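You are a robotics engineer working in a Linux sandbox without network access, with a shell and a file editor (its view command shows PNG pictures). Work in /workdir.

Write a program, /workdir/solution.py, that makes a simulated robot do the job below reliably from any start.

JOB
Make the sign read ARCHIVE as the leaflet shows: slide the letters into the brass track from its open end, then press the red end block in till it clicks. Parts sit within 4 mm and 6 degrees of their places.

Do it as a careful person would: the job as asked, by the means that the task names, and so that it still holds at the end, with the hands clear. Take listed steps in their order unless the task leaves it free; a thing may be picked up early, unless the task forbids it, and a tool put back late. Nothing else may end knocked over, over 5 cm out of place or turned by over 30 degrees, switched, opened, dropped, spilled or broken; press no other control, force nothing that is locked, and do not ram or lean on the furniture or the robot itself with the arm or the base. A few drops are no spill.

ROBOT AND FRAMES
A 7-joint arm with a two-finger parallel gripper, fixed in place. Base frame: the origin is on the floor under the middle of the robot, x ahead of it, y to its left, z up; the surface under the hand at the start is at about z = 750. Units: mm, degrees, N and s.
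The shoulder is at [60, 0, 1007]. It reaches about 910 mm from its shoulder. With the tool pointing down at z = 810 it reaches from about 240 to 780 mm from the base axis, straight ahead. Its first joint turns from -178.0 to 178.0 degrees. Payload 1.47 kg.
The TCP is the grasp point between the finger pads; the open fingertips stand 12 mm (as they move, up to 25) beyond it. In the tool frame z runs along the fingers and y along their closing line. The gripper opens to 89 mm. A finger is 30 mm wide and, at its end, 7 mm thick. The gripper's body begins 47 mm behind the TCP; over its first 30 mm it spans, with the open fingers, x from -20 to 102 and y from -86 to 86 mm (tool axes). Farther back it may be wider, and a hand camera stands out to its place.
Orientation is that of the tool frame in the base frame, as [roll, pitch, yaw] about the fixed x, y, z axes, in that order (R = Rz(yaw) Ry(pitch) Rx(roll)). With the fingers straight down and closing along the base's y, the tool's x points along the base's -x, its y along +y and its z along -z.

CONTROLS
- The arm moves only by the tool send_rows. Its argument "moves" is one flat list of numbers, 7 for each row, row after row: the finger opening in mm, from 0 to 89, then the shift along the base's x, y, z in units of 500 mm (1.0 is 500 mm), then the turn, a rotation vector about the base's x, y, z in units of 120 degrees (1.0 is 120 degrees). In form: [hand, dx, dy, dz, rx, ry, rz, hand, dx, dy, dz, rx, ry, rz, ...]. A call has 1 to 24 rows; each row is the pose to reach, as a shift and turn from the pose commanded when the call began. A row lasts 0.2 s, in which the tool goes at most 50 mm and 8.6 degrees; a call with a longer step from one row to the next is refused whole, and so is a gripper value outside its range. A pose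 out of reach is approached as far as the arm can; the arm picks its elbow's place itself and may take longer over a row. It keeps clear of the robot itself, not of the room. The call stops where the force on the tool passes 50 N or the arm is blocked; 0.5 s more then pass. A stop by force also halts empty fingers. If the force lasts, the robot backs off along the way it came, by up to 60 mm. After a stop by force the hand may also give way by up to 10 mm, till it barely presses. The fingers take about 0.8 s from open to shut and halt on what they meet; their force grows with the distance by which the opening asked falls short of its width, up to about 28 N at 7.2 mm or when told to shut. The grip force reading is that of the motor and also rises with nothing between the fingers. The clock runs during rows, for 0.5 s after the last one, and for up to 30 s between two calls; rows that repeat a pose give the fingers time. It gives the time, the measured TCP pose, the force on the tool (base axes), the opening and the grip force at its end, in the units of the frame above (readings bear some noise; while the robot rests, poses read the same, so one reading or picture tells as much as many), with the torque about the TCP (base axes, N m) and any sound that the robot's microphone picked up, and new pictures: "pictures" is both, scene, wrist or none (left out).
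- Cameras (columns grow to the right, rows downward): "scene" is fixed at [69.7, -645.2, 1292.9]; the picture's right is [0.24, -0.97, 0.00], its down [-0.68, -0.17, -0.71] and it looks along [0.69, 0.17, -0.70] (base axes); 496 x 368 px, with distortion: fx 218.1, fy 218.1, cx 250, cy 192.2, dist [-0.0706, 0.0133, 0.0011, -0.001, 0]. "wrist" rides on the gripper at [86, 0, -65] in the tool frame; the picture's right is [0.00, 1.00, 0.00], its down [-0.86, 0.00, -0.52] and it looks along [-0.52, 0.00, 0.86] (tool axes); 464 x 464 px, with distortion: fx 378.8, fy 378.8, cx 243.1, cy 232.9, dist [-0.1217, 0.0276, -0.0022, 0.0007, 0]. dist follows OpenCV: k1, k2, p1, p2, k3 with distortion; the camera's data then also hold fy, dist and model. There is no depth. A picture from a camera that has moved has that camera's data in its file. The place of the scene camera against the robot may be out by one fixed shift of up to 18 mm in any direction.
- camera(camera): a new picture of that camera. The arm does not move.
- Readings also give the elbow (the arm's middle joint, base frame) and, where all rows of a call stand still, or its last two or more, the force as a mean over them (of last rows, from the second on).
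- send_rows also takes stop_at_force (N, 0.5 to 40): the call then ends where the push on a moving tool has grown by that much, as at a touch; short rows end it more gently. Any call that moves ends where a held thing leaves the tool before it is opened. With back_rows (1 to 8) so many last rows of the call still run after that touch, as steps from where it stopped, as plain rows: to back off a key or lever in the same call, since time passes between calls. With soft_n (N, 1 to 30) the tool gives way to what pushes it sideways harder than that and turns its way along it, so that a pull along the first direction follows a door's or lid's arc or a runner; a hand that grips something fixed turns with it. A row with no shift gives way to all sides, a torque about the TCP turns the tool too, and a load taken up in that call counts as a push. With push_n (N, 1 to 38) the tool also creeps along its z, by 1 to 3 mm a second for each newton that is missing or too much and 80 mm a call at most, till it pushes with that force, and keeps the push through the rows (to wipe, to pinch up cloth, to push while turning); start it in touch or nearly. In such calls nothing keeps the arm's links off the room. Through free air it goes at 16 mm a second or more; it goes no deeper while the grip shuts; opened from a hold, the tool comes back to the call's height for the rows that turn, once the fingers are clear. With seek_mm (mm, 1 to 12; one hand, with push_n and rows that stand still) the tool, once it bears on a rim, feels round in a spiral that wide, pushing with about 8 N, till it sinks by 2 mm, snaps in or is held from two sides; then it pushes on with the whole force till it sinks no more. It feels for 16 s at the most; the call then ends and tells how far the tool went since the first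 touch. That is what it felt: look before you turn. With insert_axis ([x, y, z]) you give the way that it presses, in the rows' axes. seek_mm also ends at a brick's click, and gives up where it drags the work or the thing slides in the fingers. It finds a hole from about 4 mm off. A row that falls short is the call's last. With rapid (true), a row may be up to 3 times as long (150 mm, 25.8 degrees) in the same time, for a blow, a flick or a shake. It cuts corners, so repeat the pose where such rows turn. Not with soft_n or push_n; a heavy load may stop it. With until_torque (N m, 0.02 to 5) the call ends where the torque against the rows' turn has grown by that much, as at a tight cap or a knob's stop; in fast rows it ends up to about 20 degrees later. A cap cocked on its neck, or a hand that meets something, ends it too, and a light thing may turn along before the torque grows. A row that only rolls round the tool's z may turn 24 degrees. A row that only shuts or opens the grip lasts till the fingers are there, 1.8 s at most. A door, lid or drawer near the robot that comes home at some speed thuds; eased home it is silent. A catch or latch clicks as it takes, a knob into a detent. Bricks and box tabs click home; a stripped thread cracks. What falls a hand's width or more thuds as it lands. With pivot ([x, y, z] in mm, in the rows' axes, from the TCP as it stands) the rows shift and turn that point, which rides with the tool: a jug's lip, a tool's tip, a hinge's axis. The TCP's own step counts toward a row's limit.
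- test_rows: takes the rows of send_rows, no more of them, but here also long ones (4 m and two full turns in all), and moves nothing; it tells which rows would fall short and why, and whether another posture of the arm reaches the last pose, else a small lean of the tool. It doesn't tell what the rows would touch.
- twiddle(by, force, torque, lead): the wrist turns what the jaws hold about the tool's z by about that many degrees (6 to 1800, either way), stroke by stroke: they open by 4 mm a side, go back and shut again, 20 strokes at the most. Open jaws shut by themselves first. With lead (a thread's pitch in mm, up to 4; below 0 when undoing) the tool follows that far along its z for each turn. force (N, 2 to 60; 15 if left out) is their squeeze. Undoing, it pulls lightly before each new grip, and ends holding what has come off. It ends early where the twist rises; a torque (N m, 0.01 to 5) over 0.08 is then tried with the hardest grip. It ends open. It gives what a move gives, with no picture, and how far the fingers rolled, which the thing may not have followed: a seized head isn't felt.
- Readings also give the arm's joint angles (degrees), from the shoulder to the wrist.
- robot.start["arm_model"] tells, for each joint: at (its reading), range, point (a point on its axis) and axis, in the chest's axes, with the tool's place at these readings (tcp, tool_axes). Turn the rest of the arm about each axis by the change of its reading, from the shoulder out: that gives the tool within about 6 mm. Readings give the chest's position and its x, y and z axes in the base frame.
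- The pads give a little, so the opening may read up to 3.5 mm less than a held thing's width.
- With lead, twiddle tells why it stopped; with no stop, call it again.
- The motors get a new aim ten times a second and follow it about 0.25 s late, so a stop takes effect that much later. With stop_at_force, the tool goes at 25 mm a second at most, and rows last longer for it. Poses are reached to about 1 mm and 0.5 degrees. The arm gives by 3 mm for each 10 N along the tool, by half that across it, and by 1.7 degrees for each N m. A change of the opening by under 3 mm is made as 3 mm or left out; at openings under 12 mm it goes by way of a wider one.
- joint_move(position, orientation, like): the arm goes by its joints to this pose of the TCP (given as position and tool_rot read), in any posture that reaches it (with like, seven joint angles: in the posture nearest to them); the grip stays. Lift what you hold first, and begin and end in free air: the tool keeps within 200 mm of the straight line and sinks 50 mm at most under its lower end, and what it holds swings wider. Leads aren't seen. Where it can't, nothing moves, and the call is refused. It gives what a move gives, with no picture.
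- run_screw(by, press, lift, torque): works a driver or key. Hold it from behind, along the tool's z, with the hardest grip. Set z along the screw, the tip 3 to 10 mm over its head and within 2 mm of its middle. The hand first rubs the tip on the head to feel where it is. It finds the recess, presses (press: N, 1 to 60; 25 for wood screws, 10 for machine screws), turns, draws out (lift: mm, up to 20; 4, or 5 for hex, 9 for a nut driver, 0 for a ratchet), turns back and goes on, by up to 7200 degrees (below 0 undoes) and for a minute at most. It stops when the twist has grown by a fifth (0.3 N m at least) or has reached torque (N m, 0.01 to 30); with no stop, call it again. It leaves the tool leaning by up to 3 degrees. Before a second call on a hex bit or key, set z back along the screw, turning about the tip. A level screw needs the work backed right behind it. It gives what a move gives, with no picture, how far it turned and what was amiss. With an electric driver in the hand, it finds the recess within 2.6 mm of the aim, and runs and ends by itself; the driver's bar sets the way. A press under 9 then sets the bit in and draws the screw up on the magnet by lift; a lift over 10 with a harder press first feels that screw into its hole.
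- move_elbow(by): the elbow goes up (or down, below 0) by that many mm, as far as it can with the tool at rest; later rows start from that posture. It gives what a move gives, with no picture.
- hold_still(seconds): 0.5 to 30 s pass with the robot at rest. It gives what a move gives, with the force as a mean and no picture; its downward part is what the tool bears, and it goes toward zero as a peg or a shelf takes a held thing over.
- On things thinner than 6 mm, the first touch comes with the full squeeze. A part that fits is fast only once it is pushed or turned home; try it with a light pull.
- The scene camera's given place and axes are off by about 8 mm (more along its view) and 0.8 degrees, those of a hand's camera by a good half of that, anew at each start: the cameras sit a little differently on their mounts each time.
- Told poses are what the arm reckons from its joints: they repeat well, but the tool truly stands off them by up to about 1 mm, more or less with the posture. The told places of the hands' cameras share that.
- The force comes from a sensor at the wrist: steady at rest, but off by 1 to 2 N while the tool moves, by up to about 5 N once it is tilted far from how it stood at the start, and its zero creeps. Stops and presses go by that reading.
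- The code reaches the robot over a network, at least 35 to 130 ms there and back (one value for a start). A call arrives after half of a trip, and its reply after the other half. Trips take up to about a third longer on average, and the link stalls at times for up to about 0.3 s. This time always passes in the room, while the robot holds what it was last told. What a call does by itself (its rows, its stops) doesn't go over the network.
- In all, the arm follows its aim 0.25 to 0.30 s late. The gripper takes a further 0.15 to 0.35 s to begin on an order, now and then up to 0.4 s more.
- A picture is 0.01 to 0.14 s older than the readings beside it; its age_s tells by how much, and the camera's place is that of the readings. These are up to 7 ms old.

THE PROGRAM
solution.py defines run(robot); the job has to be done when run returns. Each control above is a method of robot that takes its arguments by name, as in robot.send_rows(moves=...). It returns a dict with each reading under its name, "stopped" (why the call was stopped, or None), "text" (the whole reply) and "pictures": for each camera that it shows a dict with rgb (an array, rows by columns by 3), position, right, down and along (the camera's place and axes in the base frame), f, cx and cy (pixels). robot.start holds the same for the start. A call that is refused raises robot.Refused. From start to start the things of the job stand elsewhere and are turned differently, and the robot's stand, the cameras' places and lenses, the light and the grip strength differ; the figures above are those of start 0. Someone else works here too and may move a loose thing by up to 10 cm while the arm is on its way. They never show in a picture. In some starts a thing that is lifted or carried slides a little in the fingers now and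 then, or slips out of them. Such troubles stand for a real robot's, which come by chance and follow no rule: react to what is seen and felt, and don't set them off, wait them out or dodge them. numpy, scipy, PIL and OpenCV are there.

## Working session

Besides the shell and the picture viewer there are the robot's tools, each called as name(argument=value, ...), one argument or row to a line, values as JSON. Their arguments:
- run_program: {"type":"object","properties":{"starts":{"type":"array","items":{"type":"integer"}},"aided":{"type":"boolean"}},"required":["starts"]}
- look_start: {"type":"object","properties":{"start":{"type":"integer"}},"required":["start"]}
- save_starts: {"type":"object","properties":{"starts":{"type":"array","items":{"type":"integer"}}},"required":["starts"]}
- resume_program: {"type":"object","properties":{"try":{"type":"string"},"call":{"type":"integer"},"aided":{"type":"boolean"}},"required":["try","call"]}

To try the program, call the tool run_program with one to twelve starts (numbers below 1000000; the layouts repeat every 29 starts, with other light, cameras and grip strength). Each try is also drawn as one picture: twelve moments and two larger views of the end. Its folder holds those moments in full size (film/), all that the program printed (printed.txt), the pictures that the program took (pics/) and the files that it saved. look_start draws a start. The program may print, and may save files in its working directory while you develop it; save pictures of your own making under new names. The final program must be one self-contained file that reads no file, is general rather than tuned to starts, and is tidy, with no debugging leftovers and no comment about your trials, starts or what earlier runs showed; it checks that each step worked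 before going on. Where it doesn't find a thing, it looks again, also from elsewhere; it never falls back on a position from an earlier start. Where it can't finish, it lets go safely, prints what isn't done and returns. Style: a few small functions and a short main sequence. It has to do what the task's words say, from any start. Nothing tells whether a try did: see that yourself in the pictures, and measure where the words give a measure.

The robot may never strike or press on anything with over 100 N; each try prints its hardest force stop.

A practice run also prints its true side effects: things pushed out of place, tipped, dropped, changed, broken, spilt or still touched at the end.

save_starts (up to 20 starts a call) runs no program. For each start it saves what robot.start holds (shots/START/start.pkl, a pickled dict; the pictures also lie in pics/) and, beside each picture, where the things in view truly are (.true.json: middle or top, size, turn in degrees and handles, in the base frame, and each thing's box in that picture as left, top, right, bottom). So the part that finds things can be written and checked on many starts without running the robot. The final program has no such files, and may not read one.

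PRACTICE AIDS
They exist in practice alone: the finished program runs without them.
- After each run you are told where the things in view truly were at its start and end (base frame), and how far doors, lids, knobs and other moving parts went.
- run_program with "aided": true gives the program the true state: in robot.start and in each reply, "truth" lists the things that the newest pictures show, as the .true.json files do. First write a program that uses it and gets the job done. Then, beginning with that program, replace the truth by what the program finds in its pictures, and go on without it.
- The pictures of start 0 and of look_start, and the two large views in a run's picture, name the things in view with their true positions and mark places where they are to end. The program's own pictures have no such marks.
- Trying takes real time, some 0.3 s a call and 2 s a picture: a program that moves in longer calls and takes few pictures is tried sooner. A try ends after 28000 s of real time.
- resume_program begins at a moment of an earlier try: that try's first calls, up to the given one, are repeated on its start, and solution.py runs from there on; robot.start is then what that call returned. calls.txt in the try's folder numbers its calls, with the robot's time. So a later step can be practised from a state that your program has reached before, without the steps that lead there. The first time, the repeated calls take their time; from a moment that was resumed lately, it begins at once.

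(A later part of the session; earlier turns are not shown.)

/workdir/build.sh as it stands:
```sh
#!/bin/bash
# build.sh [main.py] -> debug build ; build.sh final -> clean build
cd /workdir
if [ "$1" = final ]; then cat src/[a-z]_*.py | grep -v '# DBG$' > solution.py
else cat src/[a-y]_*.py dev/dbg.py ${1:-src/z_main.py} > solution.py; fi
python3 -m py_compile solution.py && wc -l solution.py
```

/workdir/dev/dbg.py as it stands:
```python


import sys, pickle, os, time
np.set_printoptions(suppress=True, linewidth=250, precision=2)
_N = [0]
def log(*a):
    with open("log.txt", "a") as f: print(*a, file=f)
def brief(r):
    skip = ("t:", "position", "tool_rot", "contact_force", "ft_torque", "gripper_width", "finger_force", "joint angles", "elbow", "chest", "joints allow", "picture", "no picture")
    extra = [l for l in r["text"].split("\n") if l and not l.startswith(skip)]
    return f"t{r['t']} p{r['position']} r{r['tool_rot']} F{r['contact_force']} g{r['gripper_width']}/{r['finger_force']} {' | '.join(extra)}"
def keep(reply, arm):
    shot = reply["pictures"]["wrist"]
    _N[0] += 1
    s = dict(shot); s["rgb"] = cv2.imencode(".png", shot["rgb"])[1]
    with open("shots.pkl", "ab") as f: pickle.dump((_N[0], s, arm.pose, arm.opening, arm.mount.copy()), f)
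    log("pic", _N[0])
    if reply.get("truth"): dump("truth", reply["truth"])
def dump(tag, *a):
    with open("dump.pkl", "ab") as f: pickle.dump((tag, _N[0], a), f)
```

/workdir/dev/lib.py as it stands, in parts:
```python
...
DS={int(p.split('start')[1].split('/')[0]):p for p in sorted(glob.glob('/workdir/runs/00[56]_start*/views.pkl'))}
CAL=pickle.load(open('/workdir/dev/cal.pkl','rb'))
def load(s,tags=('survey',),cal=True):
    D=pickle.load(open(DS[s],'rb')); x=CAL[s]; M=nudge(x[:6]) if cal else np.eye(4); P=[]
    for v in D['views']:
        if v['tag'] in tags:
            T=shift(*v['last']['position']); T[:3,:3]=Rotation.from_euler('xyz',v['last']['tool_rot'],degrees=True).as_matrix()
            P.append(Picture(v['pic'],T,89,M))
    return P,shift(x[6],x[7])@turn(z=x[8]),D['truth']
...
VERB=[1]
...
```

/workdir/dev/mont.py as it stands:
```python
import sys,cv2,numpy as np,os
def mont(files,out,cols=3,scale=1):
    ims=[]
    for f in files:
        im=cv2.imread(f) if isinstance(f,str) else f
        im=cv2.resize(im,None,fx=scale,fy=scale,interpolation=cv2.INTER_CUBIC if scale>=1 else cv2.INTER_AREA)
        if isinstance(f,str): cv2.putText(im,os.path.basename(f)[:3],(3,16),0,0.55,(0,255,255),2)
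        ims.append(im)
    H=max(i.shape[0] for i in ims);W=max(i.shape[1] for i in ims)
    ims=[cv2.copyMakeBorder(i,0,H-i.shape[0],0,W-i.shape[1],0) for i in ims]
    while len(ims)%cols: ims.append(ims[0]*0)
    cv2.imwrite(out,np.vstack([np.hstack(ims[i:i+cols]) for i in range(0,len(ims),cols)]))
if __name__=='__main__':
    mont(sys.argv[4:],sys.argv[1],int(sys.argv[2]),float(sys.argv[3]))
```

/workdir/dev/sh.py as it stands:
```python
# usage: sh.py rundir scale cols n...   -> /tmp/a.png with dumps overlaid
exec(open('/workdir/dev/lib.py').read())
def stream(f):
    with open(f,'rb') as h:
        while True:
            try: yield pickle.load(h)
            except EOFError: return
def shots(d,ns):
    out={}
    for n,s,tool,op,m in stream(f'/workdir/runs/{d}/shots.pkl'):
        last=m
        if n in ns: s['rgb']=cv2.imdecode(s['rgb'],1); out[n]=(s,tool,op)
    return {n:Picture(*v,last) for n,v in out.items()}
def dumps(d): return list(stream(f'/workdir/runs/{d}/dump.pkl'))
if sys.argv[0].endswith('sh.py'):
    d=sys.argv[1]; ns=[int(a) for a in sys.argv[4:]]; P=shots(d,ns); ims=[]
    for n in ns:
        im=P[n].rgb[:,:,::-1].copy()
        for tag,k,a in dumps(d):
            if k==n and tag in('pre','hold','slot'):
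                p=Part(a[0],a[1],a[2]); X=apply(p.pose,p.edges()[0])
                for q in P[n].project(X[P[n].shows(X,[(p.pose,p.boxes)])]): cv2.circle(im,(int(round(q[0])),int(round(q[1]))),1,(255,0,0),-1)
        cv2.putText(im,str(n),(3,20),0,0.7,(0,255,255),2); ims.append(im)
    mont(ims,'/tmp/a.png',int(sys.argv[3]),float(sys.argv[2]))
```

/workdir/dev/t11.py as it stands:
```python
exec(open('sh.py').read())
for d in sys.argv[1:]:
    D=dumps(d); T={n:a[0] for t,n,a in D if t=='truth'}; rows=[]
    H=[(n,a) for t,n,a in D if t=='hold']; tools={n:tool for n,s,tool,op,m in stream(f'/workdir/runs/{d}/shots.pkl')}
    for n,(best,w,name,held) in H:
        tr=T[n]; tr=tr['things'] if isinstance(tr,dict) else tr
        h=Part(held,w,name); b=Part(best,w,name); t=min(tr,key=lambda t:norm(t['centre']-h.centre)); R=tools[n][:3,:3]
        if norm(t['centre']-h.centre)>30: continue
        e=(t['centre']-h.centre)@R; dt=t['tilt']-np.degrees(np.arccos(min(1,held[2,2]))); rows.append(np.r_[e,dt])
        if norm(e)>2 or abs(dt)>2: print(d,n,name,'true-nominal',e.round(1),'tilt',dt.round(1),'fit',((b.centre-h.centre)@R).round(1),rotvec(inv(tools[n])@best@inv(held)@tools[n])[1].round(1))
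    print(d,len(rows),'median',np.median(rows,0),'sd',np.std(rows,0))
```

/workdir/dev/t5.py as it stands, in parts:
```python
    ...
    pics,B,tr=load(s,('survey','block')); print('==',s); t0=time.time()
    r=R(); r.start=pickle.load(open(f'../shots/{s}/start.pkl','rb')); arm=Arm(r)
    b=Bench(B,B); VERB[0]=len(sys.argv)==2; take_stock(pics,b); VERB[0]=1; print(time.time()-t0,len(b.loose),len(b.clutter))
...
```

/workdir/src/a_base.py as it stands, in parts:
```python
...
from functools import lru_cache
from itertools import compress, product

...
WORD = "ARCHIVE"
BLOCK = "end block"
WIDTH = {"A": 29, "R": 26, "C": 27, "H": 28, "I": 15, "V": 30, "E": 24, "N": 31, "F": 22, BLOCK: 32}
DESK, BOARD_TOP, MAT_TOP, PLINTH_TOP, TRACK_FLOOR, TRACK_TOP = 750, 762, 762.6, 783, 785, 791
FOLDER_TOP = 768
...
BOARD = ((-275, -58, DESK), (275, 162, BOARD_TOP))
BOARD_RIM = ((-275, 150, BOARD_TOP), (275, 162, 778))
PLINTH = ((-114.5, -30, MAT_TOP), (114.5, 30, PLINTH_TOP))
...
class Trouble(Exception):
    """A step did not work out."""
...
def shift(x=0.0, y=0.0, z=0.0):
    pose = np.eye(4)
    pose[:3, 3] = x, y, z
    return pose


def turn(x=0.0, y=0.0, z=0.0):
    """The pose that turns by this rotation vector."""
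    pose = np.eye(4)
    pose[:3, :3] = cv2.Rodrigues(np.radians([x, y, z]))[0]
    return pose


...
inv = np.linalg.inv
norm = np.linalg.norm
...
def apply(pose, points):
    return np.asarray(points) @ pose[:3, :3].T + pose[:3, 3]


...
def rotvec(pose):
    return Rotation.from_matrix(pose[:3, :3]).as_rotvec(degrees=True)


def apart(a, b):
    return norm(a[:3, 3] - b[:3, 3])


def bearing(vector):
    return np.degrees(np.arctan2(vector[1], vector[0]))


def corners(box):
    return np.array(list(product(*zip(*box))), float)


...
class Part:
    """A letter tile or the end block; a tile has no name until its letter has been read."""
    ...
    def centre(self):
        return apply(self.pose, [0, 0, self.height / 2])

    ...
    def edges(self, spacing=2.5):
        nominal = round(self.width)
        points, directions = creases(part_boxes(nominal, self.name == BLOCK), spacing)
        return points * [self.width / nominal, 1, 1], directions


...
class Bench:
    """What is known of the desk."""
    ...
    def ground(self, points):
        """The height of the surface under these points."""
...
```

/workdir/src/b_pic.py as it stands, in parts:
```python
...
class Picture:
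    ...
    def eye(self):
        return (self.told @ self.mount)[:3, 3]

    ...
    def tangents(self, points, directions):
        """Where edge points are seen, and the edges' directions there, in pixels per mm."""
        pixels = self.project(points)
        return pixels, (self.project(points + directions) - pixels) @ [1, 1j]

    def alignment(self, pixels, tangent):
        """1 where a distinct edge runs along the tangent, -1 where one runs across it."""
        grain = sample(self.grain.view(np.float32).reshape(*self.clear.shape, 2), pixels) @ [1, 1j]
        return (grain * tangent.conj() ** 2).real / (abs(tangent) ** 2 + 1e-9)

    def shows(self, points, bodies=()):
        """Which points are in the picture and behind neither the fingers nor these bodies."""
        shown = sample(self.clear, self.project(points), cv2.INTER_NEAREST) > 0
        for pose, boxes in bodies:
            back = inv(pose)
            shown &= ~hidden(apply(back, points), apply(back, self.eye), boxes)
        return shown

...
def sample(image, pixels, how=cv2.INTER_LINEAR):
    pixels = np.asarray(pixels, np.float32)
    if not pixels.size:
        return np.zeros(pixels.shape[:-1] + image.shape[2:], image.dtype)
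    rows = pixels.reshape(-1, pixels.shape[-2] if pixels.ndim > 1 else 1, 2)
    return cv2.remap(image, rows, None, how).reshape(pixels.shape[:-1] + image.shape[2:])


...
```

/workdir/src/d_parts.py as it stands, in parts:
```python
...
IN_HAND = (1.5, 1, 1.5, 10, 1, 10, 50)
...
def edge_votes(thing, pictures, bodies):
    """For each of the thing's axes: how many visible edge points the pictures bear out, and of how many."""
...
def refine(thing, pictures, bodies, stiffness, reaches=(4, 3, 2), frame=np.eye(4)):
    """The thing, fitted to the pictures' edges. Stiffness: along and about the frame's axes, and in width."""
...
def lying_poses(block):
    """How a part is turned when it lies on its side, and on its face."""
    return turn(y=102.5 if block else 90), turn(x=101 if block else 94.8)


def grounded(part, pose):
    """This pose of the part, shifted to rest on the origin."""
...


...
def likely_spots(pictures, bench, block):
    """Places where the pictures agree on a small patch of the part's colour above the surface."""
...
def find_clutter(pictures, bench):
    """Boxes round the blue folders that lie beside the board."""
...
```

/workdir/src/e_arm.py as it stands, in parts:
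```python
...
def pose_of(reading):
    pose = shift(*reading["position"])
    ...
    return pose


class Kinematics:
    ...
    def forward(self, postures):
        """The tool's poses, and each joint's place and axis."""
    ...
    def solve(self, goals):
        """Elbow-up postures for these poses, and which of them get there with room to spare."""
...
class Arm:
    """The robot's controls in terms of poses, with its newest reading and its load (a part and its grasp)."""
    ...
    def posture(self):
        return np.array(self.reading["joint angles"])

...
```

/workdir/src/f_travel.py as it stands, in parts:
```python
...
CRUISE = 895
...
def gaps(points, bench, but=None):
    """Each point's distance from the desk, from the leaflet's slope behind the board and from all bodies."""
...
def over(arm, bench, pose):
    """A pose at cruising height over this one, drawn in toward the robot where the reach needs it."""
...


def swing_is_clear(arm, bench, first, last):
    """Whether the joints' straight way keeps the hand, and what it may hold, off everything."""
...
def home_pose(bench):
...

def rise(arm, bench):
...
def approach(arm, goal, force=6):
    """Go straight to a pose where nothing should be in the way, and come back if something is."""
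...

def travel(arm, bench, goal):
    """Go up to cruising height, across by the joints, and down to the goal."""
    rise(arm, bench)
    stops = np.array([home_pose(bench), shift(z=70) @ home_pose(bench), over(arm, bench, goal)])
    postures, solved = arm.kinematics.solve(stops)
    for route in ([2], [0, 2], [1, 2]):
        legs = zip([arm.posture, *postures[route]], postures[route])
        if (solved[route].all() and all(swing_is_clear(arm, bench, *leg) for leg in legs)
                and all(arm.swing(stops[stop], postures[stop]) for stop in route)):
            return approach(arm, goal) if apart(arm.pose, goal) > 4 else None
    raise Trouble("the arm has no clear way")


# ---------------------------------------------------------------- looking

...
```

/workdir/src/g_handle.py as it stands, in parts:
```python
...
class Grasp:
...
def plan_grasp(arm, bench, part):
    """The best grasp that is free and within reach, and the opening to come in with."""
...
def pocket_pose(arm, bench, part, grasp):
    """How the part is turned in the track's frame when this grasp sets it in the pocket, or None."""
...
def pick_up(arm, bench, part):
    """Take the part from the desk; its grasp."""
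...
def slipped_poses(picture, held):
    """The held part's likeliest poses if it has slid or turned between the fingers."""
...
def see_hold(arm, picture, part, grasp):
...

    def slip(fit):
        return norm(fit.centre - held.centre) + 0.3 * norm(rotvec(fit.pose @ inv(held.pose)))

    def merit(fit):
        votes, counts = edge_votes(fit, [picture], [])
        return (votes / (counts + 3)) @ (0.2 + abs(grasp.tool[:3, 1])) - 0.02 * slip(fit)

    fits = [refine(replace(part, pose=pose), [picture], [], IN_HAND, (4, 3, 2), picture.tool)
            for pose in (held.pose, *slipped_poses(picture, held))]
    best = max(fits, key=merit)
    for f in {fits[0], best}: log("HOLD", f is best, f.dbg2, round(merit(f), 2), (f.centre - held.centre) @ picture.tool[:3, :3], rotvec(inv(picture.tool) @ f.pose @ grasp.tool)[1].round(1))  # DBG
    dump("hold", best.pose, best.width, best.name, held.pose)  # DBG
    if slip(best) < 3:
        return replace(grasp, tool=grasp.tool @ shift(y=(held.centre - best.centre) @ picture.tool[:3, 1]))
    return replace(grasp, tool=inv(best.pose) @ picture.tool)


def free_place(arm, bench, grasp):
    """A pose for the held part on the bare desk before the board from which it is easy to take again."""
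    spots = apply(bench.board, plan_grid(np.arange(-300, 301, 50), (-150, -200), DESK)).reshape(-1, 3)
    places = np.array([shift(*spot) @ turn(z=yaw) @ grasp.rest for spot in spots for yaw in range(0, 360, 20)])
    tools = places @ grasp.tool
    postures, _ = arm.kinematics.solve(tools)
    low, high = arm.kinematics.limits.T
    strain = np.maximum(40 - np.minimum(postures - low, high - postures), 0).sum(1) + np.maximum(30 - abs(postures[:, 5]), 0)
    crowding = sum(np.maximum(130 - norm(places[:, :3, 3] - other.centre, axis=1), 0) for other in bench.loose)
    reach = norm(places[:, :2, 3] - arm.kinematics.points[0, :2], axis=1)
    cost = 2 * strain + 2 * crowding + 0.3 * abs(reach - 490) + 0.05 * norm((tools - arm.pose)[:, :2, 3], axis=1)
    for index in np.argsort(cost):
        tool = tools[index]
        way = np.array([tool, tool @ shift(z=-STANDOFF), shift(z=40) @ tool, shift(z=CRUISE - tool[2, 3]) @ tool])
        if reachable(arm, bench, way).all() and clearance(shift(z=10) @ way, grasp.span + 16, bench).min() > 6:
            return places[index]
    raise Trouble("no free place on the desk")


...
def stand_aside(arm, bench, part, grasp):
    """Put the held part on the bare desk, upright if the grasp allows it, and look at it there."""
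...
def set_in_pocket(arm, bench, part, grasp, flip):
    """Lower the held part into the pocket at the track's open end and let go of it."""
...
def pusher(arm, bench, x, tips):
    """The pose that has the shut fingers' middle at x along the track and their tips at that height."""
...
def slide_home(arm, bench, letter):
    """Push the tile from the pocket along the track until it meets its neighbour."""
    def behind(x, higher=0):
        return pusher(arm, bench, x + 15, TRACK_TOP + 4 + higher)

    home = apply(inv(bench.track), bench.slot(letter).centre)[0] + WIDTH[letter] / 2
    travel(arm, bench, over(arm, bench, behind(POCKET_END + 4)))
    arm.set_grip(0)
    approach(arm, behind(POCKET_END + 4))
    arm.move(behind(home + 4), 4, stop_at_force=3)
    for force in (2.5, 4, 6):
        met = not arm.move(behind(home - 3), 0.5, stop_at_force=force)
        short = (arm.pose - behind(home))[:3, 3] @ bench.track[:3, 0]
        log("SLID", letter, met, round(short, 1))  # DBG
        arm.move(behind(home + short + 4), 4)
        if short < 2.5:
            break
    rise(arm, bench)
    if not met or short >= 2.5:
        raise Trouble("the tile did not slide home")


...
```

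```bash
cd /workdir && python3 - <<'E'
s=open('src/g_handle.py').read()
a=s.index('    def slip(fit):'); b=s.index('def free_place')
s=s[:a]+'''    def slip(fit):
        """How far the fit lies down from the held part, how far aside of it, and how much it is turned."""
        moved = fit.centre - held.centre
        return np.array([abs(moved[2]), norm(moved[:2]), norm(rotvec(fit.pose @ inv(held.pose)))])

    def merit(fit):
        votes, counts = edge_votes(fit, [picture], [])
        return (votes / (counts + 3)) @ (0.2 + abs(grasp.tool[:3, 1])) - slip(fit) @ [0.015, 0.04, 0.025]

    sunk = [picture.tool @ shift(*-by * picture.tool[2, :3] * [1, 0, 1]) @ inv(grasp.tool) for by in range(0, 13, 2)]
    fits = [refine(replace(part, pose=pose), [picture], [], IN_HAND, (4, 3, 2), picture.tool)
            for pose in (*sunk, *slipped_poses(picture, held))]
    best = max(fits, key=merit)
    for f in {fits[0], best}: log("HOLD", f is best, f.dbg2, round(merit(f), 2), (f.centre - held.centre) @ picture.tool[:3, :3], rotvec(inv(picture.tool) @ f.pose @ grasp.tool)[1].round(1))  # DBG
    dump("hold", best.pose, best.width, best.name, held.pose)  # DBG
    if (slip(best) < [2, 2.5, 3]).all():
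        return replace(grasp, tool=grasp.tool @ shift(y=(held.centre - best.centre) @ picture.tool[:3, 1]))
    return replace(grasp, tool=inv(best.pose) @ picture.tool)


'''+s[b:]
open('src/g_handle.py','w').write(s)
E
cat > dev/sum.sh <<'E'
#!/bin/bash
# sum.sh runprefix : compact digest of logs
for d in /workdir/runs/$1*; do echo "== $(basename $d) picks $(grep -c ^GRASP $d/log.txt) seats $(grep -c ^SEAT $d/log.txt) refused $(grep -c ^REFUSED $d/log.txt) slid$(grep ^SLID $d/log.txt | awk '{printf " %s%s",$4,($3=="True"?"":"!")}') | put$(grep ^PUT $d/log.txt | tr -d '[]' | awk '{printf " %s",$4}') | $(grep ^PRESSED $d/log.txt | cut -c1-45) $(grep -o 'heard: [a-z, ]*' $d/log.txt | tr '\n' ' ')"; done
E
chmod +x dev/sum.sh; ./build.sh
```

```text
1440 solution.py
```

run_program(
  starts=[14,2,6,13,20,23],
  aided=true,
)

```text
start 14: the program ran to its end; ended at 739 s after 405 calls; force stops 0; side effects: none; picture: runs/013_start14/film.png
truly, at the start (base frame, mm): letter a tile middle [414.0, -554.0, 782.0], turned 45.0 degrees; letter r tile middle [107.0, -634.0, 770.0], turned -67.0 degrees; letter c tile middle [201.0, -462.0, 770.0], turned -135.0 degrees; letter h tile middle [185.0, -528.0, 782.0], turned 21.0 degrees; letter i tile middle [367.0, -481.0, 782.0], turned 69.0 degrees; letter v tile middle [330.0, -313.0, 770.0], turned -115.0 degrees; letter e tile middle [555.0, -261.0, 770.0], turned 152.0 degrees; end block middle [182.0, -728.0, 762.0], turned 90.0 degrees
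truly, at the end (base frame, mm): letter a tile middle [392.0, -376.0, 805.0], turned -135.0 degrees; letter r tile middle [373.0, -396.0, 805.0], turned -135.0 degrees; letter c tile middle [354.0, -414.0, 805.0], turned -135.0 degrees; letter h tile middle [335.0, -434.0, 805.0], turned -135.0 degrees; letter i tile middle [320.0, -449.0, 805.0], turned -135.0 degrees; letter v tile middle [304.0, -465.0, 805.0], turned -135.0 degrees; letter e tile middle [285.0, -484.0, 805.0], turned -135.0 degrees; end block middle [264.0, -505.0, 797.0], turned 45.0 degrees; sign base middle [328.0, -441.0, 785.0], turned -135.0 degrees; sign parts board middle [364.0, -477.0, 764.0], turned -135.0 degrees; letter n tile middle [474.0, -431.0, 782.0], turned -135.0 degrees; letter f tile middle [301.0, -605.0, 782.0], turned -135.0 degrees; stationery drawer middle [257.0, -257.0, 637.0], slid to 0.0 (shut 0.0, open 270.0); sign leaflet middle [520.0, -633.0, 883.0], turned -135.0 degrees
truly, parts that move: stationery drawer slides from 0 (shut) to 270 (open) mm: 0 at the start, 0 to 0 on the way, 0 at the end; white-clipped folder cover turns from 0 (shut) to 182 (open) degrees: -0 at the start, -0 to -0 on the way, -0 at the end; manila folder cover turns from 0 (shut) to 182 (open) degrees: -0 at the start, -0 to -0 on the way, -0 at the end; navy folder cover turns from 0 (shut) to 182 (open) degrees: -0 at the start, -0 to -0 on the way, -0 at the end
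The sign reads ARCHIVE and the end block is home.

start 2: the program ran to its end; ended at 926 s after 516 calls; force stops 0; side effects: none; picture: runs/013_start2/film.png
truly, at the start (base frame, mm): letter a tile middle [327.0, -600.0, 782.0], turned 58.0 degrees; letter r tile middle [17.0, -742.0, 770.0], turned -17.0 degrees; letter c tile middle [114.0, -519.0, 758.0], turned -115.0 degrees; letter h tile middle [160.0, -659.0, 782.0], turned 1.0 degrees; letter i tile middle [315.0, -537.0, 782.0], turned 86.0 degrees; letter v tile middle [329.0, -312.0, 770.0], turned 147.0 degrees; letter e tile middle [447.0, -351.0, 782.0], turned -122.0 degrees; end block middle [118.0, -807.0, 758.0], turned -17.0 degrees; sign base middle [257.0, -511.0, 785.0], turned -135.0 degrees; letter n tile middle [403.0, -502.0, 782.0], turned -135.0 degrees; sign parts board middle [293.0, -548.0, 764.0], turned -135.0 degrees
truly, at the end (base frame, mm): letter a tile middle [322.0, -447.0, 805.0], turned -135.0 degrees; letter r tile middle [302.0, -466.0, 805.0], turned -135.0 degrees; letter c tile middle [284.0, -485.0, 805.0], turned -135.0 degrees; letter h tile middle [264.0, -505.0, 805.0], turned -135.0 degrees; letter i tile middle [249.0, -520.0, 805.0], turned -135.0 degrees; letter v tile middle [233.0, -536.0, 805.0], turned -135.0 degrees; letter e tile middle [214.0, -555.0, 805.0], turned -135.0 degrees; end block middle [193.0, -576.0, 797.0], turned 45.0 degrees; sign base middle [257.0, -512.0, 785.0], turned -135.0 degrees; sign parts board middle [293.0, -548.0, 764.0], turned -135.0 degrees; letter n tile middle [403.0, -502.0, 782.0], turned -135.0 degrees; letter f tile middle [230.0, -675.0, 782.0], turned -135.0 degrees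; sign leaflet middle [460.0, -703.0, 883.0], turned -135.0 degrees
truly, parts that move: white-clipped folder cover turns from 0 (shut) to 182 (open) degrees: -0 at the start, -0 to -0 on the way, -0 at the end; manila folder cover turns from 0 (shut) to 182 (open) degrees: -0 at the start, -0 to -0 on the way, -0 at the end; navy folder cover turns from 0 (shut) to 182 (open) degrees: -0 at the start, -0 to -0 on the way, -0 at the end
The sign reads ARCHIVE and the end block is home.

start 6: the program ran to its end; ended at 1009 s after 613 calls; force stops 0; side effects: none; picture: runs/013_start6/film.png
truly, at the start (base frame, mm): letter a tile middle [471.0, -544.0, 782.0], turned -158.0 degrees; letter r tile middle [171.0, -712.0, 770.0], turned -70.0 degrees; letter c tile middle [434.0, -285.0, 763.0], turned 126.0 degrees; letter h tile middle [188.0, -627.0, 782.0], turned 93.0 degrees; letter i tile middle [418.0, -578.0, 782.0], turned -173.0 degrees; letter v tile middle [382.0, -315.0, 758.0], turned -165.0 degrees; letter e tile middle [588.0, -365.0, 782.0], turned -24.0 degrees; end block middle [309.0, -712.0, 770.0], turned 119.0 degrees; sign base middle [363.0, -476.0, 785.0], turned -135.0 degrees; sign parts board middle [400.0, -513.0, 764.0], turned -135.0 degrees; letter n tile middle [509.0, -467.0, 782.0], turned -135.0 degrees; letter f tile middle [336.0, -640.0, 782.0], turned -135.0 degrees
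truly, at the end (base frame, mm): letter a tile middle [428.0, -411.0, 805.0], turned -135.0 degrees; letter r tile middle [409.0, -431.0, 805.0], turned -135.0 degrees; letter c tile middle [390.0, -450.0, 805.0], turned -135.0 degrees; letter h tile middle [370.0, -469.0, 805.0], turned -135.0 degrees; letter i tile middle [355.0, -484.0, 805.0], turned -135.0 degrees; letter v tile middle [339.0, -500.0, 805.0], turned -135.0 degrees; letter e tile middle [320.0, -519.0, 805.0], turned -135.0 degrees; end block middle [309.0, -712.0, 770.0], turned 119.0 degrees; sign base middle [363.0, -476.0, 785.0], turned -135.0 degrees; sign parts board middle [400.0, -513.0, 764.0], turned -135.0 degrees; letter n tile middle [509.0, -467.0, 782.0], turned -135.0 degrees; letter f tile middle [336.0, -640.0, 782.0], turned -135.0 degrees; sign leaflet middle [549.0, -692.0, 883.0], turned -134.0 degrees
truly, parts that move: white-clipped folder cover turns from 0 (shut) to 182 (open) degrees: -0 at the start, -0 to -0 on the way, -0 at the end; manila folder cover turns from 0 (shut) to 182 (open) degrees: -0 at the start, -0 to -0 on the way, -0 at the end; navy folder cover turns from 0 (shut) to 182 (open) degrees: -0 at the start, -0 to -0 on the way, -0 at the end
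V: the part is not in the fingers; looking again
end block: no grasp is free and within reach; looking again
end block: no grasp is free and within reach; looking again
end block: no grasp is free and within reach; looking again
end block: no grasp is free and within reach; looking again
Stopped: end block could not be put in place
Not in place: end block

start 13: the program ran to its end; ended at 932 s after 541 calls; force stops 0; side effects: none; picture: runs/013_start13/film.png
truly, at the start (base frame, mm): letter a tile middle [409.0, -533.0, 782.0], turned -112.0 degrees; letter r tile middle [126.0, -636.0, 782.0], turned -90.0 degrees; letter c tile middle [255.0, -387.0, 770.0], turned -84.0 degrees; letter h tile middle [109.0, -701.0, 770.0], turned 157.0 degrees; letter i tile middle [326.0, -520.0, 783.0], turned -122.0 degrees; letter v tile middle [394.0, -361.0, 782.0], turned 52.0 degrees; letter e tile middle [534.0, -259.0, 770.0], turned -150.0 degrees; end block middle [170.0, -779.0, 758.0], turned 31.0 degrees; sign base middle [292.0, -476.0, 785.0], turned -135.0 degrees; letter f tile middle [265.0, -640.0, 782.0], turned -135.0 degrees; sign parts board middle [329.0, -513.0, 764.0], turned -135.0 degrees; letter n tile middle [438.0, -467.0, 782.0], turned -135.0 degrees
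truly, at the end (base frame, mm): letter a tile middle [357.0, -411.0, 805.0], turned -135.0 degrees; letter r tile middle [338.0, -431.0, 805.0], turned -135.0 degrees; letter c tile middle [319.0, -449.0, 805.0], turned -135.0 degrees; letter h tile middle [299.0, -469.0, 805.0], turned -135.0 degrees; letter i tile middle [284.0, -484.0, 805.0], turned -135.0 degrees; letter v tile middle [268.0, -500.0, 805.0], turned -135.0 degrees; letter e tile middle [249.0, -519.0, 805.0], turned -135.0 degrees; end block middle [82.0, -476.0, 758.0], turned 0.0 degrees; sign base middle [292.0, -476.0, 785.0], turned -135.0 degrees; sign parts board middle [329.0, -513.0, 764.0], turned -135.0 degrees; letter n tile middle [439.0, -467.0, 782.0], turned -135.0 degrees; letter f tile middle [265.0, -640.0, 782.0], turned -135.0 degrees; sign leaflet middle [526.0, -653.0, 883.0], turned -135.0 degrees
truly, parts that move: white-clipped folder cover turns from 0 (shut) to 182 (open) degrees: -0 at the start, -0 to -0 on the way, -0 at the end; manila folder cover turns from 0 (shut) to 182 (open) degrees: -0 at the start, -0 to -0 on the way, -0 at the end; navy folder cover turns from 0 (shut) to 182 (open) degrees: -0 at the start, -0 to -0 on the way, -0 at the end
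end block: the arm has no clear way; looking again
end block: the arm has no clear way; looking again
end block: the arm has no clear way; looking again
end block: the arm has no clear way; looking again
Stopped: end block could not be put in place
Not in place: end block

start 20: the program ran to its end; ended at 536 s after 292 calls; force stops 0; side effects: none; picture: runs/013_start20/film.png
truly, at the start (base frame, mm): letter a tile middle [406.0, -455.0, 782.0], turned -71.0 degrees; letter r tile middle [137.0, -612.0, 763.0], turned -125.0 degrees; letter c tile middle [401.0, -227.0, 770.0], turned 178.0 degrees; letter h tile middle [207.0, -593.0, 782.0], turned -161.0 degrees; letter i tile middle [378.0, -494.0, 782.0], turned -41.0 degrees; letter v tile middle [430.0, -198.0, 758.0], turned -111.0 degrees; letter e tile middle [605.0, -310.0, 782.0], turned -14.0 degrees; end block middle [190.0, -677.0, 758.0], turned 15.0 degrees; letter n tile middle [509.0, -396.0, 782.0], turned -135.0 degrees; sign base middle [363.0, -405.0, 785.0], turned -135.0 degrees; sign parts board middle [400.0, -442.0, 764.0], turned -135.0 degrees; index card middle [728.0, -205.0, 751.0], turned -132.0 degrees
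truly, at the end (base frame, mm): letter a tile middle [427.0, -340.0, 805.0], turned -135.0 degrees; letter r tile middle [408.0, -360.0, 805.0], turned -135.0 degrees; letter c tile middle [389.0, -378.0, 805.0], turned -135.0 degrees; letter h tile middle [370.0, -398.0, 805.0], turned -135.0 degrees; letter i tile middle [355.0, -413.0, 805.0], turned -135.0 degrees; letter v tile middle [411.0, -192.0, 758.0], turned -110.0 degrees; letter e tile middle [605.0, -310.0, 782.0], turned -14.0 degrees; end block middle [190.0, -677.0, 758.0], turned 15.0 degrees; sign base middle [363.0, -405.0, 785.0], turned -135.0 degrees; letter n tile middle [509.0, -396.0, 782.0], turned -135.0 degrees; sign parts board middle [400.0, -442.0, 764.0], turned -135.0 degrees; index card middle [728.0, -205.0, 751.0], turned -132.0 degrees; letter f tile middle [336.0, -569.0, 782.0], turned -135.0 degrees
truly, parts that move: white-clipped folder cover turns from 0 (shut) to 182 (open) degrees: -0 at the start, -0 to -0 on the way, -0 at the end; manila folder cover turns from 0 (shut) to 182 (open) degrees: -0 at the start, -0 to -0 on the way, -0 at the end; navy folder cover turns from 0 (shut) to 182 (open) degrees: -0 at the start, -0 to -0 on the way, -0 at the end
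V: the arm has no clear way; looking again
Stopped: the arm has no clear way
Not in place: V, E, end block

start 23: the program ran to its end; ended at 980 s after 588 calls; force stops 0; side effects: none; picture: runs/013_start23/film.png
truly, at the start (base frame, mm): letter a tile middle [470.0, -570.0, 782.0], turned 11.0 degrees; letter r tile middle [170.0, -687.0, 782.0], turned 33.0 degrees; letter c tile middle [388.0, -398.0, 770.0], turned -90.0 degrees; letter h tile middle [151.0, -777.0, 770.0], turned -2.0 degrees; letter i tile middle [394.0, -607.0, 782.0], turned -163.0 degrees; letter v tile middle [474.0, -437.0, 782.0], turned 79.0 degrees; letter e tile middle [556.0, -421.0, 782.0], turned 169.0 degrees; end block middle [295.0, -814.0, 770.0], turned 45.0 degrees; sign base middle [363.0, -547.0, 785.0], turned -135.0 degrees; sign parts board middle [400.0, -583.0, 764.0], turned -135.0 degrees; stationery drawer middle [292.0, -363.0, 637.0], slid to 0.0 (shut 0.0, open 270.0)
truly, at the end (base frame, mm): letter a tile middle [428.0, -482.0, 805.0], turned -135.0 degrees; letter r tile middle [408.0, -502.0, 805.0], turned -135.0 degrees; letter c tile middle [389.0, -520.0, 805.0], turned -135.0 degrees; letter h tile middle [370.0, -539.0, 805.0], turned -135.0 degrees; letter i tile middle [355.0, -555.0, 805.0], turned -135.0 degrees; letter v tile middle [339.0, -571.0, 805.0], turned -135.0 degrees; letter e tile middle [320.0, -590.0, 805.0], turned -135.0 degrees; end block middle [295.0, -814.0, 770.0], turned 45.0 degrees; sign base middle [363.0, -547.0, 785.0], turned -135.0 degrees; sign parts board middle [400.0, -583.0, 764.0], turned -135.0 degrees; letter n tile middle [509.0, -537.0, 782.0], turned -135.0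 degrees; letter f tile middle [336.0, -711.0, 782.0], turned -135.0 degrees; sign leaflet middle [582.0, -714.0, 883.0], turned -135.0 degrees
truly, parts that move: stationery drawer slides from 0 (shut) to 270 (open) mm: 0 at the start, 0 to 0 on the way, 0 at the end; white-clipped folder cover turns from 0 (shut) to 182 (open) degrees: -0 at the start, -0 to -0 on the way, -0 at the end; manila folder cover turns from 0 (shut) to 182 (open) degrees: -0 at the start, -0 to -0 on the way, -0 at the end; navy folder cover turns from 0 (shut) to 182 (open) degrees: -0 at the start, -0 to -0 on the way, -0 at the end
end block: the part is not in sight; looking again
end block: the part is not in sight; looking again
end block: the part is not in sight; looking again
end block: the part is not in sight; looking again
Stopped: end block could not be put in place
Not in place: end block
```

```bash
cd /workdir; dev/sum.sh 013; cd dev; python3 t11.py 013_start{14,2,6,13,20,23} | cut -c1-130; cd ../runs; for s in 13 20; do grep -B7 -m1 "TROUBLE" 013_start$s/log.txt | grep -vE "^(send|pic|cand)" | cut -c1-175; done; grep "^cand.*end block" 013_start23/log.txt | head -3 | cut -c1-130; grep -B7 -m1 TROUBLE 013_start6/log.txt | sed 's/ r\[[^]]*\]//; s/mean force.*//' | cut -c1-150; grep -B14 -m1 TROUBLE 013_start6/log.txt | grep ^GRASP
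```

```text
== 013_start13 picks 12 seats 7 refused 0 slid 1.2 0.9 1.3 1.1 -0.4 1.0 -0.1 | put -0.5 |  
== 013_start14 picks 9 seats 8 refused 0 slid 1.2 1.1 1.4 1.3 1.5 1.1 1.3 | put 0.69 | PRESSED True [-2.06  5.94 26.75] 0.7000000000 heard: snap 
== 013_start2 picks 12 seats 11 refused 1 slid 2.1 1.9 2.1 1.9 2.2 1.9 1.4 | put 0.55 0.72 0.19 -3.08 | PRESSED True [-1.27  5.9  27.37] -0.299999999 heard: snap 
== 013_start20 picks 7 seats 5 refused 0 slid 1.0 0.9 1.1 1.2 1.0 | put 0.18 |  
== 013_start23 picks 9 seats 7 refused 0 slid 0.2 0.1 0.4 0.0 -0.1 -0.1 -0.1 | put 0.3 0.19 |  
== 013_start6 picks 9 seats 7 refused 1 slid 1.7 0.5 1.6 1.1 0.9 0.8 1.5 | put 0.59 |  heard: thud  
013_start14 60 E true-nominal [ 2.1  0.3 -0.4] tilt 0.0 fit [0.2 0.2 0.2] 1.2
013_start14 63 end block true-nominal [ 1.8  0.9 -0.4] tilt -0.1 fit [ 0.3 -0.1  0.1] 0.7
013_start14 17 median [ 0.82  0.24  0.21 -0.1 ] sd [0.69 0.44 0.51 0.34]
013_start2 20 median [ 0.36  0.02  0.19 -0.1 ] sd [0.67 0.44 0.41 0.75]
013_start6 32 C true-nominal [-1.5  0.5  4.3] tilt 1.0 fit [-1.6  0.9  2.7] 1.0
013_start6 40 H true-nominal [ 2.3 -0.1 -0. ] tilt 0.9 fit [ 0.4 -0.3  0.5] 1.0
013_start6 41 H true-nominal [2.3 0.5 0.7] tilt -0.4 fit [0.2 0.2 0.8] 1.2
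013_start6 44 I true-nominal [ 2.1 -0.  -0.1] tilt -0.2 fit [ 0.2 -0.2  0.5] 0.3
013_start6 15 median [ 0.92  0.16  0.24 -0.14] sd [1.03 0.34 1.22 0.43]
013_start13 36 H true-nominal [0.5 0.3 2.6] tilt -0.2 fit [-0.4  0.6  2.1] 0.9
013_start13 15 median [ 0.22  0.13  0.05 -0.2 ] sd [0.48 0.44 0.97 0.61]
013_start20 11 median [ 0.16 -0.12  0.    0.59] sd [0.52 0.29 0.43 0.54]
013_start23 55 V true-nominal [-1.8 -1.1  0.6] tilt -0.1 fit [-2.4 -0.1  0.5] 1.1
013_start23 56 V true-nominal [-1.9 -0.6  0.7] tilt -0.3 fit [-3.4  0.3  1.4] 1.4
013_start23 16 median [-0.77 -0.81  0.04 -0.17] sd [0.77 0.33 0.52 0.45]
swing [-88.  18.   0. 105.   0.  64.   2.] dq 4.0 t590.9 p[79.4, -515.5, 895.0] r[180.0, 7.0, -89.8] F[-0.1, -0.1, 0.6] g88.8/0.0 
STEP end block 39.433733317
GRASP end block 204 span 32 open 54 tool in part [-1.    0.    0.   -0.   -0.98 -0.17  0.   25.32 16.47] lean [23. 56. 24.]
TROUBLE end block the arm has no clear way
PRE [0.93 0.66 0.88] 68 [-0.04 -0.2  -0.05] [ 0.16  0.34 -0.02]
TROUBLE V the arm has no clear way
cand [237. 142. 769.] end block 32 up [-0.    0.99 -0.16] fit [0.59 0.65 0.49] 68 3 pale 0.32 
cand [237. 142. 770.] end block 32 up [-0.    0.99 -0.16] fit [0.61 0.65 0.55] 75 3 pale 0.31 
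cand [237. 141. 770.] end block 32 up [ 0.    0.99 -0.17] fit [0.62 0.61 0.59] 97 4 pale 0.32 
pic 45
PRE [0.92 0.64 0.88] 67 [ 0.54  1.26 -0.08] [ 0.09 -0.04  0.04]
send [  5.6 -18.8 -45.5   0.   -0.1   0.4] 11 {'stop_at_force': 5} t487.7 p[379.7, -304.2, 780.8] F[0.1, -0.5, 0.2] g52.0/0.0 
send [0. 0. 0. 0. 0. 0.] 3 {} t489.6 p[379.7, -304.3, 780.8] F[0.2, -0.8, 0.2] g30.0/21.9 
send [-0.9  3.3 19.3  0.   0.   0. ] 5 {} t491.2 p[379.3, -300.9, 800.1] F[0.0, -0.4, -0.1] g30.0/22.1 
send [-4.8 16.4 38.7 -0.1 -0.  -0.2] 5 {} t492.8 p[374.4, -284.4, 839.0] F[0.0, -0.6, 0.0] g30.0/22.3 
send [ 0.  0. 56. -0. -0.  0.] 4 {} t494.0 p[374.1, -283.7, 894.9] F[0.0, -0.5, 0.1] g20.8/0.1 heard: thud | stopped in row 4: the held thing left the
TROUBLE V the part is not in the fingers
GRASP None 193 span 30 open 52 tool in part [-1.    0.    0.   -0.   -0.94 -0.34  0.   24.34 28.86] lean [25. 70.  0.]
```

```bash
cd /workdir/dev && cat > t13.py <<'E'
exec(open('lib.py').read())
ys=np.arange(140,170,0.5); zs=np.arange(758,784,0.5); S=np.zeros((len(zs),len(ys)));N=S+1e-9
for s in (0,20,22,12):
    pics,B,tr=load(s,('survey','block'))
    for p in pics:
        for x in range(-260,261,20):
            Y,Z=np.meshgrid(ys,zs); X=apply(B,np.stack([Y*0+x,Y,Z],-1))
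            px,t=p.tangents(X,B[:3,0]); sh=p.shows(X)
            g=np.hypot(*[sample(cv2.Sobel(p.smooth.mean(2),-1,*d),px) for d in((1,0),(0,1))]) if x==-260 or 1 else 0
            S+=sh*np.sqrt(g)*np.maximum(p.alignment(px,t),0);N+=sh
M=S/N; pk=(M==maximum_filter(M,7))
for i,j in sorted(zip(*np.nonzero(pk)),key=lambda k:-M[k])[:6]: print(ys[j],zs[i],M[i,j].round(1))
E
python3 t13.py; grep -h -A12 '"sign parts board"' ../shots/0/pics/000_scene.true.json | tr -d ' \n' | cut -c1-150
```

```text
154.5 777.0 11.1
169.0 765.0 9.7
161.5 778.0 9.2
154.0 762.5 9.1
164.5 759.0 5.9
143.0 783.5 5.1
{"time_s":0.0,"things":[{"name":"letteratile","centre":[484.0,-421.0,782.0],"size":[29.0,18.0,40.0],"yaw":-135.0,"tilt":0,"foot_top_z":[762.0,802.0],"
```

```bash
cd /workdir && sed -i 's/BOARD_RIM = ((-275, 150,/BOARD_RIM = ((-275, 154,/' src/a_base.py && sed -i 's/short < 2.5/short < 3.5/; s/short >= 2.5/short >= 3.5/' src/g_handle.py && python3 - <<'E'
s=open('src/f_travel.py').read()
a=s.index('def travel'); b=s.index('# ---------------------------------------------------------------- looking')
s=s[:a]+'''def eased(pose, share):
    """A pose higher up and toward the wrist, with this share of the hand's lean taken out."""
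    axis = np.cross(pose[:3, 2], [0, 0, -1])
    lean = np.degrees(np.arctan2(norm(axis), -pose[2, 2]))
    easier = turn(*share * lean * axis / (norm(axis) + 1e-9)) @ pose
    easier[:3, 3] = *(pose[:2, 3] - 120 * share * pose[:2, 2]), CRUISE + 70
    return easier


def travel(arm, bench, goal):
    """Go up to cruising height, across by the joints, and down to the goal."""
    rise(arm, bench)
    stops = np.array([over(arm, bench, goal), home_pose(bench)]
                     + [eased(pose, share) for share in (0.5, 1, 0) for pose in (arm.pose, goal)])
    postures, solved = arm.kinematics.solve(stops)
    between = np.flatnonzero(solved[1:] & solved[0]) + 1
    for route in ([*via, 0] for count in range(4) for via in permutations(between, count)):
        legs = zip([arm.posture, *postures[route]], postures[route])
        if (solved[0] and all(swing_is_clear(arm, bench, *leg) for leg in legs)
                and all(arm.swing(stops[stop], postures[stop]) for stop in route)):
            if len(route) > 1: log("ROUTE", route)  # DBG
            return approach(arm, goal) if apart(arm.pose, goal) > 4 else None
    raise Trouble("the arm has no clear way")


'''+s[b:]
open('src/f_travel.py','w').write(s)
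s=open('src/a_base.py').read()
s=s.replace("compress, product","compress, permutations, product")
open('src/a_base.py','w').write(s)
E
cd dev && cat > fake.py <<'E'
# kinematic dry run of pick/stand/pocket planning: fake.py seed n | fake.py true lo hi
exec(open('/workdir/dev/lib.py').read())
import json,collections
VERB[0]=0
class R: Refused=KeyError
class Fake(Arm):
    pose=posture=None; opening=89
    def __init__(s,st):
        r=R(); r.start=st; super().__init__(r); s.pose=pose_of(st); s.posture=np.array(st['joint angles']); s.notes=[]
    def move(s,goal,pace=0,**o):
        q,ok=s.kinematics.solve(goal)
        if not ok[0] and (q[0,3]<25 or norm((s.kinematics.forward(q)[0][0]-goal)[:3,3])>2 or abs(q[0,6])>174): s.notes.append('unreach')
        if abs(q[0]-s.posture).max()>60: s.notes.append('jump')
        s.pose,s.posture=goal,q[0]; return True
    def swing(s,goal,q): s.pose,s.posture=goal,q; return True
    def set_grip(s,o): s.grip=s.opening=o
    def look(s): return None
see_part=lambda a,b,p:p; see_hold=lambda a,pic,p,g:g; holds=lambda a,g:True; see_track=lambda *a:None
def touch_down(arm,d,f=3): arm.move(shift(z=-8)@arm.pose); return True
def find_pocket(arm,b,seated,*a): arm.move(seated)
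CUR=[None]
def part_at(spot,pics,bench,block):
    p=CUR[0]; pose=p.pose
    if pose[2,2]>0.85: pose=shift(*pose[:2,3],DESK)@turn(z=bearing(pose[:,0]))
    return replace(p,pose=pose)
_ins=inspect
def inspect(a,b,p): CUR[0]=p; _ins(a,b,p)
def layout(s):
    T={}
    for c in('scene','wrist'):
        for t in json.load(open(f'/workdir/shots/{s}/pics/000_{c}.true.json'))['things']: T[t['name']]=t
    return T
BASES={4:(257,-511),9:(434,-476),14:(328,-441),17:(398,-370),19:(434,-405),21:(328,-476),24:(363,-511),26:(328,-441),28:(328,-441)}
FOLD=(shift(470,150)@turn(z=-7),(((-123,-130,DESK),(123,170,FOLDER_TOP)),))
def trial(s,B,part,others):
    arm=Fake(pickle.load(open(f'/workdir/shots/{s}/start.pkl','rb'))); b=Bench(B,B,clutter=[(B@FOLD[0],FOLD[1])])
    b.loose=[Part(B@shift(-110,97,762),31,'N'),Part(B@shift(135,97,762),22,'F')]+others
    b.placed=list(WORD if part.name==BLOCK else WORD[:WORD.index(part.name)])
    if gaps(apply(part.pose,part.edges()[0])+[0,0,1.5],b).min()<-1: return None
    b.loose.append(part); n=0
    try:
        travel(arm,b,home_pose(b))
        for n in range(1,6):
            part=[p for p in b.loose if p.name==part.name][0]
            g=pick_up(arm,b,part); f=pocket_pose(arm,b,part,g)
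            if f is None: stand_aside(arm,b,part,g)
            else:
                set_in_pocket(arm,b,part,g,f); travel(arm,b,pusher(arm,b,126,800)); return f'ok{n}'+''.join(set(arm.notes))
        return 'loop'
    except Trouble as e: return f'{n} {e}'
def rests(name): return (turn(),*lying_poses(name==BLOCK))
C=collections.Counter(); t0=time.time()
def report(s,B,p,k,res):
    if res is None: return
    C[res]+=1
    if len(res)>3: print(s,p.name,'rest',k,apply(inv(B),p.centre)[:2].round(),round(bearing(p.pose[:,0 if k!=1 else 1])),'r',round(norm(p.centre[:2]-[60,0])),res,flush=True)
def board(s):
    T=layout(s); return T,shift(*(T['sign base']['centre'][:2] if 'sign base' in T else BASES[s]))@turn(z=-135)
if sys.argv[1]=='true':
    for s in range(int(sys.argv[2]),int(sys.argv[3])):
        T,B=board(s)
        for n,t in T.items():
            name=BLOCK if n==BLOCK else n.split()[1].upper() if n.startswith('letter') else ''
            if name not in [*WORD,BLOCK]: continue
            k=0 if t['tilt']<20 else 1 if t['tilt']==90 else 2
            for flip in (0,180)[:1+(k>0)]:
                p=Part(np.eye(4),WIDTH[name],name); z=750 if t['foot_top_z'][0]<755 else 762
                p.pose=shift(*t['centre'][:2],z)@turn(z=t['yaw']+flip)@grounded(p,rests(name)[k])
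                report(s,B,p,k,trial(s,B,p,[]))
elif sys.argv[1].isdigit():
    rng=np.random.default_rng(int(sys.argv[1]))
    for i in range(int(sys.argv[2])):
        s=int(rng.integers(29)); T,B=board(s); name=rng.choice([*WORD,BLOCK,BLOCK,BLOCK]).item(); k=int(rng.choice([0,2] if name==BLOCK else [0,1,2]))
        p=Part(np.eye(4),WIDTH[name],name); c=apply(B,[rng.uniform(-340,340),rng.uniform(-200,140),0]); z=Bench(B,B).ground(c)
        p.pose=shift(*c[:2],z)@turn(z=rng.uniform(0,360))@grounded(p,rests(name)[k]@turn(z=180*int(rng.integers(2))))
        report(s,B,p,k,trial(s,B,p,[]))
if C: print(dict(C),round(time.time()-t0))
E
(timeout 560 python3 fake.py true 0 15 > /tmp/o1 2>&1 &  timeout 560 python3 fake.py true 15 29 > /tmp/o2 2>&1; wait); cat /tmp/o1 /tmp/o2 | cut -c1-200 | tail -45
```

```text
Traceback (most recent call last):
  File "/workdir/dev/fake.py", line 69, in <module>
    report(s,B,p,k,trial(s,B,p,[]))
                   ~~~~~^^^^^^^^^^
  File "/workdir/dev/fake.py", line 48, in trial
    set_in_pocket(arm,b,part,g,f); travel(arm,b,pusher(arm,b,126,800)); return f'ok{n}'+''.join(set(arm.notes))
    ~~~~~~~~~~~~~^^^^^^^^^^^^^^^^
  File "/workdir/src/g_handle.py", line 284, in set_in_pocket
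    see_track(pictures, bench, [(pictures[1].tool @ inv(grasp.tool), part.boxes)])
                                 ^^^^^^^^^^^^^^^^
AttributeError: 'NoneType' object has no attribute 'tool'
Traceback (most recent call last):
  File "/workdir/dev/fake.py", line 69, in <module>
    report(s,B,p,k,trial(s,B,p,[]))
                   ~~~~~^^^^^^^^^^
  File "/workdir/dev/fake.py", line 48, in trial
    set_in_pocket(arm,b,part,g,f); travel(arm,b,pusher(arm,b,126,800)); return f'ok{n}'+''.join(set(arm.notes))
    ~~~~~~~~~~~~~^^^^^^^^^^^^^^^^
  File "/workdir/src/g_handle.py", line 284, in set_in_pocket
    see_track(pictures, bench, [(pictures[1].tool @ inv(grasp.tool), part.boxes)])
                                 ^^^^^^^^^^^^^^^^
AttributeError: 'NoneType' object has no attribute 'tool'
```

```bash
cd /workdir/dev && sed -i 's/    def look(s): return None/    def look(s): r=R(); r.tool=s.pose; return r/' fake.py && export OMP_NUM_THREADS=1 OPENBLAS_NUM_THREADS=1 && (timeout 560 python3 fake.py true 0 15 > /tmp/o1 2>&1 &  timeout 560 python3 fake.py true 15 29 > /tmp/o2 2>&1; wait); cat /tmp/o1 /tmp/o2 | cut -c1-200 | tail -45
```

```text
4 V rest 1 [-100.  -95.] -128 r 424 ok2jump
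9 C rest 2 [  -3. -109.] -146 r 497 1 the arm has no clear way
11 end block rest 2 [214. 127.] 78 r 801 ok3jump
13 end block rest 2 [301. 128.] 31 r 787 1 no grasp is free and within reach
{'ok1': 93, 'ok2': 27, 'ok3': 15, 'ok2jump': 1, '1 the arm has no clear way': 1, 'ok3jump': 1, '1 no grasp is free and within reach': 1} 113
18 end block rest 2 [297. 116.] 108 r 806 1 no grasp is free and within reach
20 V rest 2 [-194.  -99.] -111 r 420 ok2jumpunreach
20 end block rest 2 [315.  70.] 15 r 689 1 no grasp is free and within reach
22 C rest 1 [-174. -105.] -123 r 449 ok2jump
24 C rest 1 [-127. -125.] 38 r 451 ok3jump
24 C rest 1 [-127. -125.] -142 r 451 ok2jump
25 R rest 1 [225. -93.] -150 r 564 ok2jumpunreach
{'ok1': 83, 'ok2': 19, 'ok3': 15, '1 no grasp is free and within reach': 2, 'ok2jumpunreach': 2, 'ok2jump': 2, 'ok3jump': 1} 96
```

```bash
cd /workdir/dev && cat > t14.py <<'E'
exec(open('lib.py').read())
class R: pass
out={}
for s in DS:
    if s not in CAL: continue
    pics,B,tr=load(s,('survey',)); r=R(); r.start=pickle.load(open(f'../shots/{s}/start.pkl','rb')); arm=Arm(r)
    b=Bench(B,B); b.clutter=find_clutter(pics,b); VERB[0]=0
    c=[apply(inv(B)@p,corners(bx[0]))[::2,:2].round().astype(int).tolist() for p,bx in b.clutter]
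    ps=[p for p in (part_at(sp,pics,b,True) for sp in likely_spots(pics,b,True)) if p]; VERB[0]=1
    print(s,c,[apply(inv(B),p.centre).round() for p in ps],end=' ')
    try: plan_grasp(arm,b,ps[0])
    except Exception as e: print(repr(e))
E
python3 t14.py | sed 's/tool in part.*lean/lean/'
```

```text
11 [[[460, 148], [434, 14], [355, 168], [329, 34]]] [array([214., 127., 771.])] GRASP end block 219 span 32 open 54 lean [61. 16. 24.]
13 [[[527, 158], [513, 14], [342, 176], [328, 32]]] [array([301., 128., 757.])] GRASP end block 300 span 24 open 46 lean [ 24.  23. 101.]
0 [[[513, 162], [513, 18], [330, 162], [330, 18]]] [array([180.,  70., 770.])] GRASP end block 197 span 32 open 54 lean [12. 66. 24.]
12 [[[531, 151], [511, -1], [335, 178], [314, 26]]] [array([257., 107., 770.])] GRASP end block 196 span 32 open 54 lean [12. 66. 24.]
2 [[[513, 162], [513, 15], [327, 162], [327, 15]]] [array([307., 111., 758.])] GRASP end block 273 span 32 open 54 lean [ 30.  29. 101.]
20 [[[513, 162], [513, 21], [330, 162], [330, 21]]] [array([314.,  70., 758.])] Trouble('no grasp is free and within reach')
22 [[[461, 152], [443, 25], [343, 169], [325, 42]]] [array([154., 136., 770.])] GRASP end block 260 span 32 open 54 lean [ 19.  19. 101.]
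23 [[[438, 162], [438, 36], [312, 162], [312, 36]]] [] IndexError('list index out of range')
6 [[[524, 157], [508, 15], [342, 177], [326, 35]]] [array([205., 129., 771.])] Trouble('no grasp is free and within reach')
```

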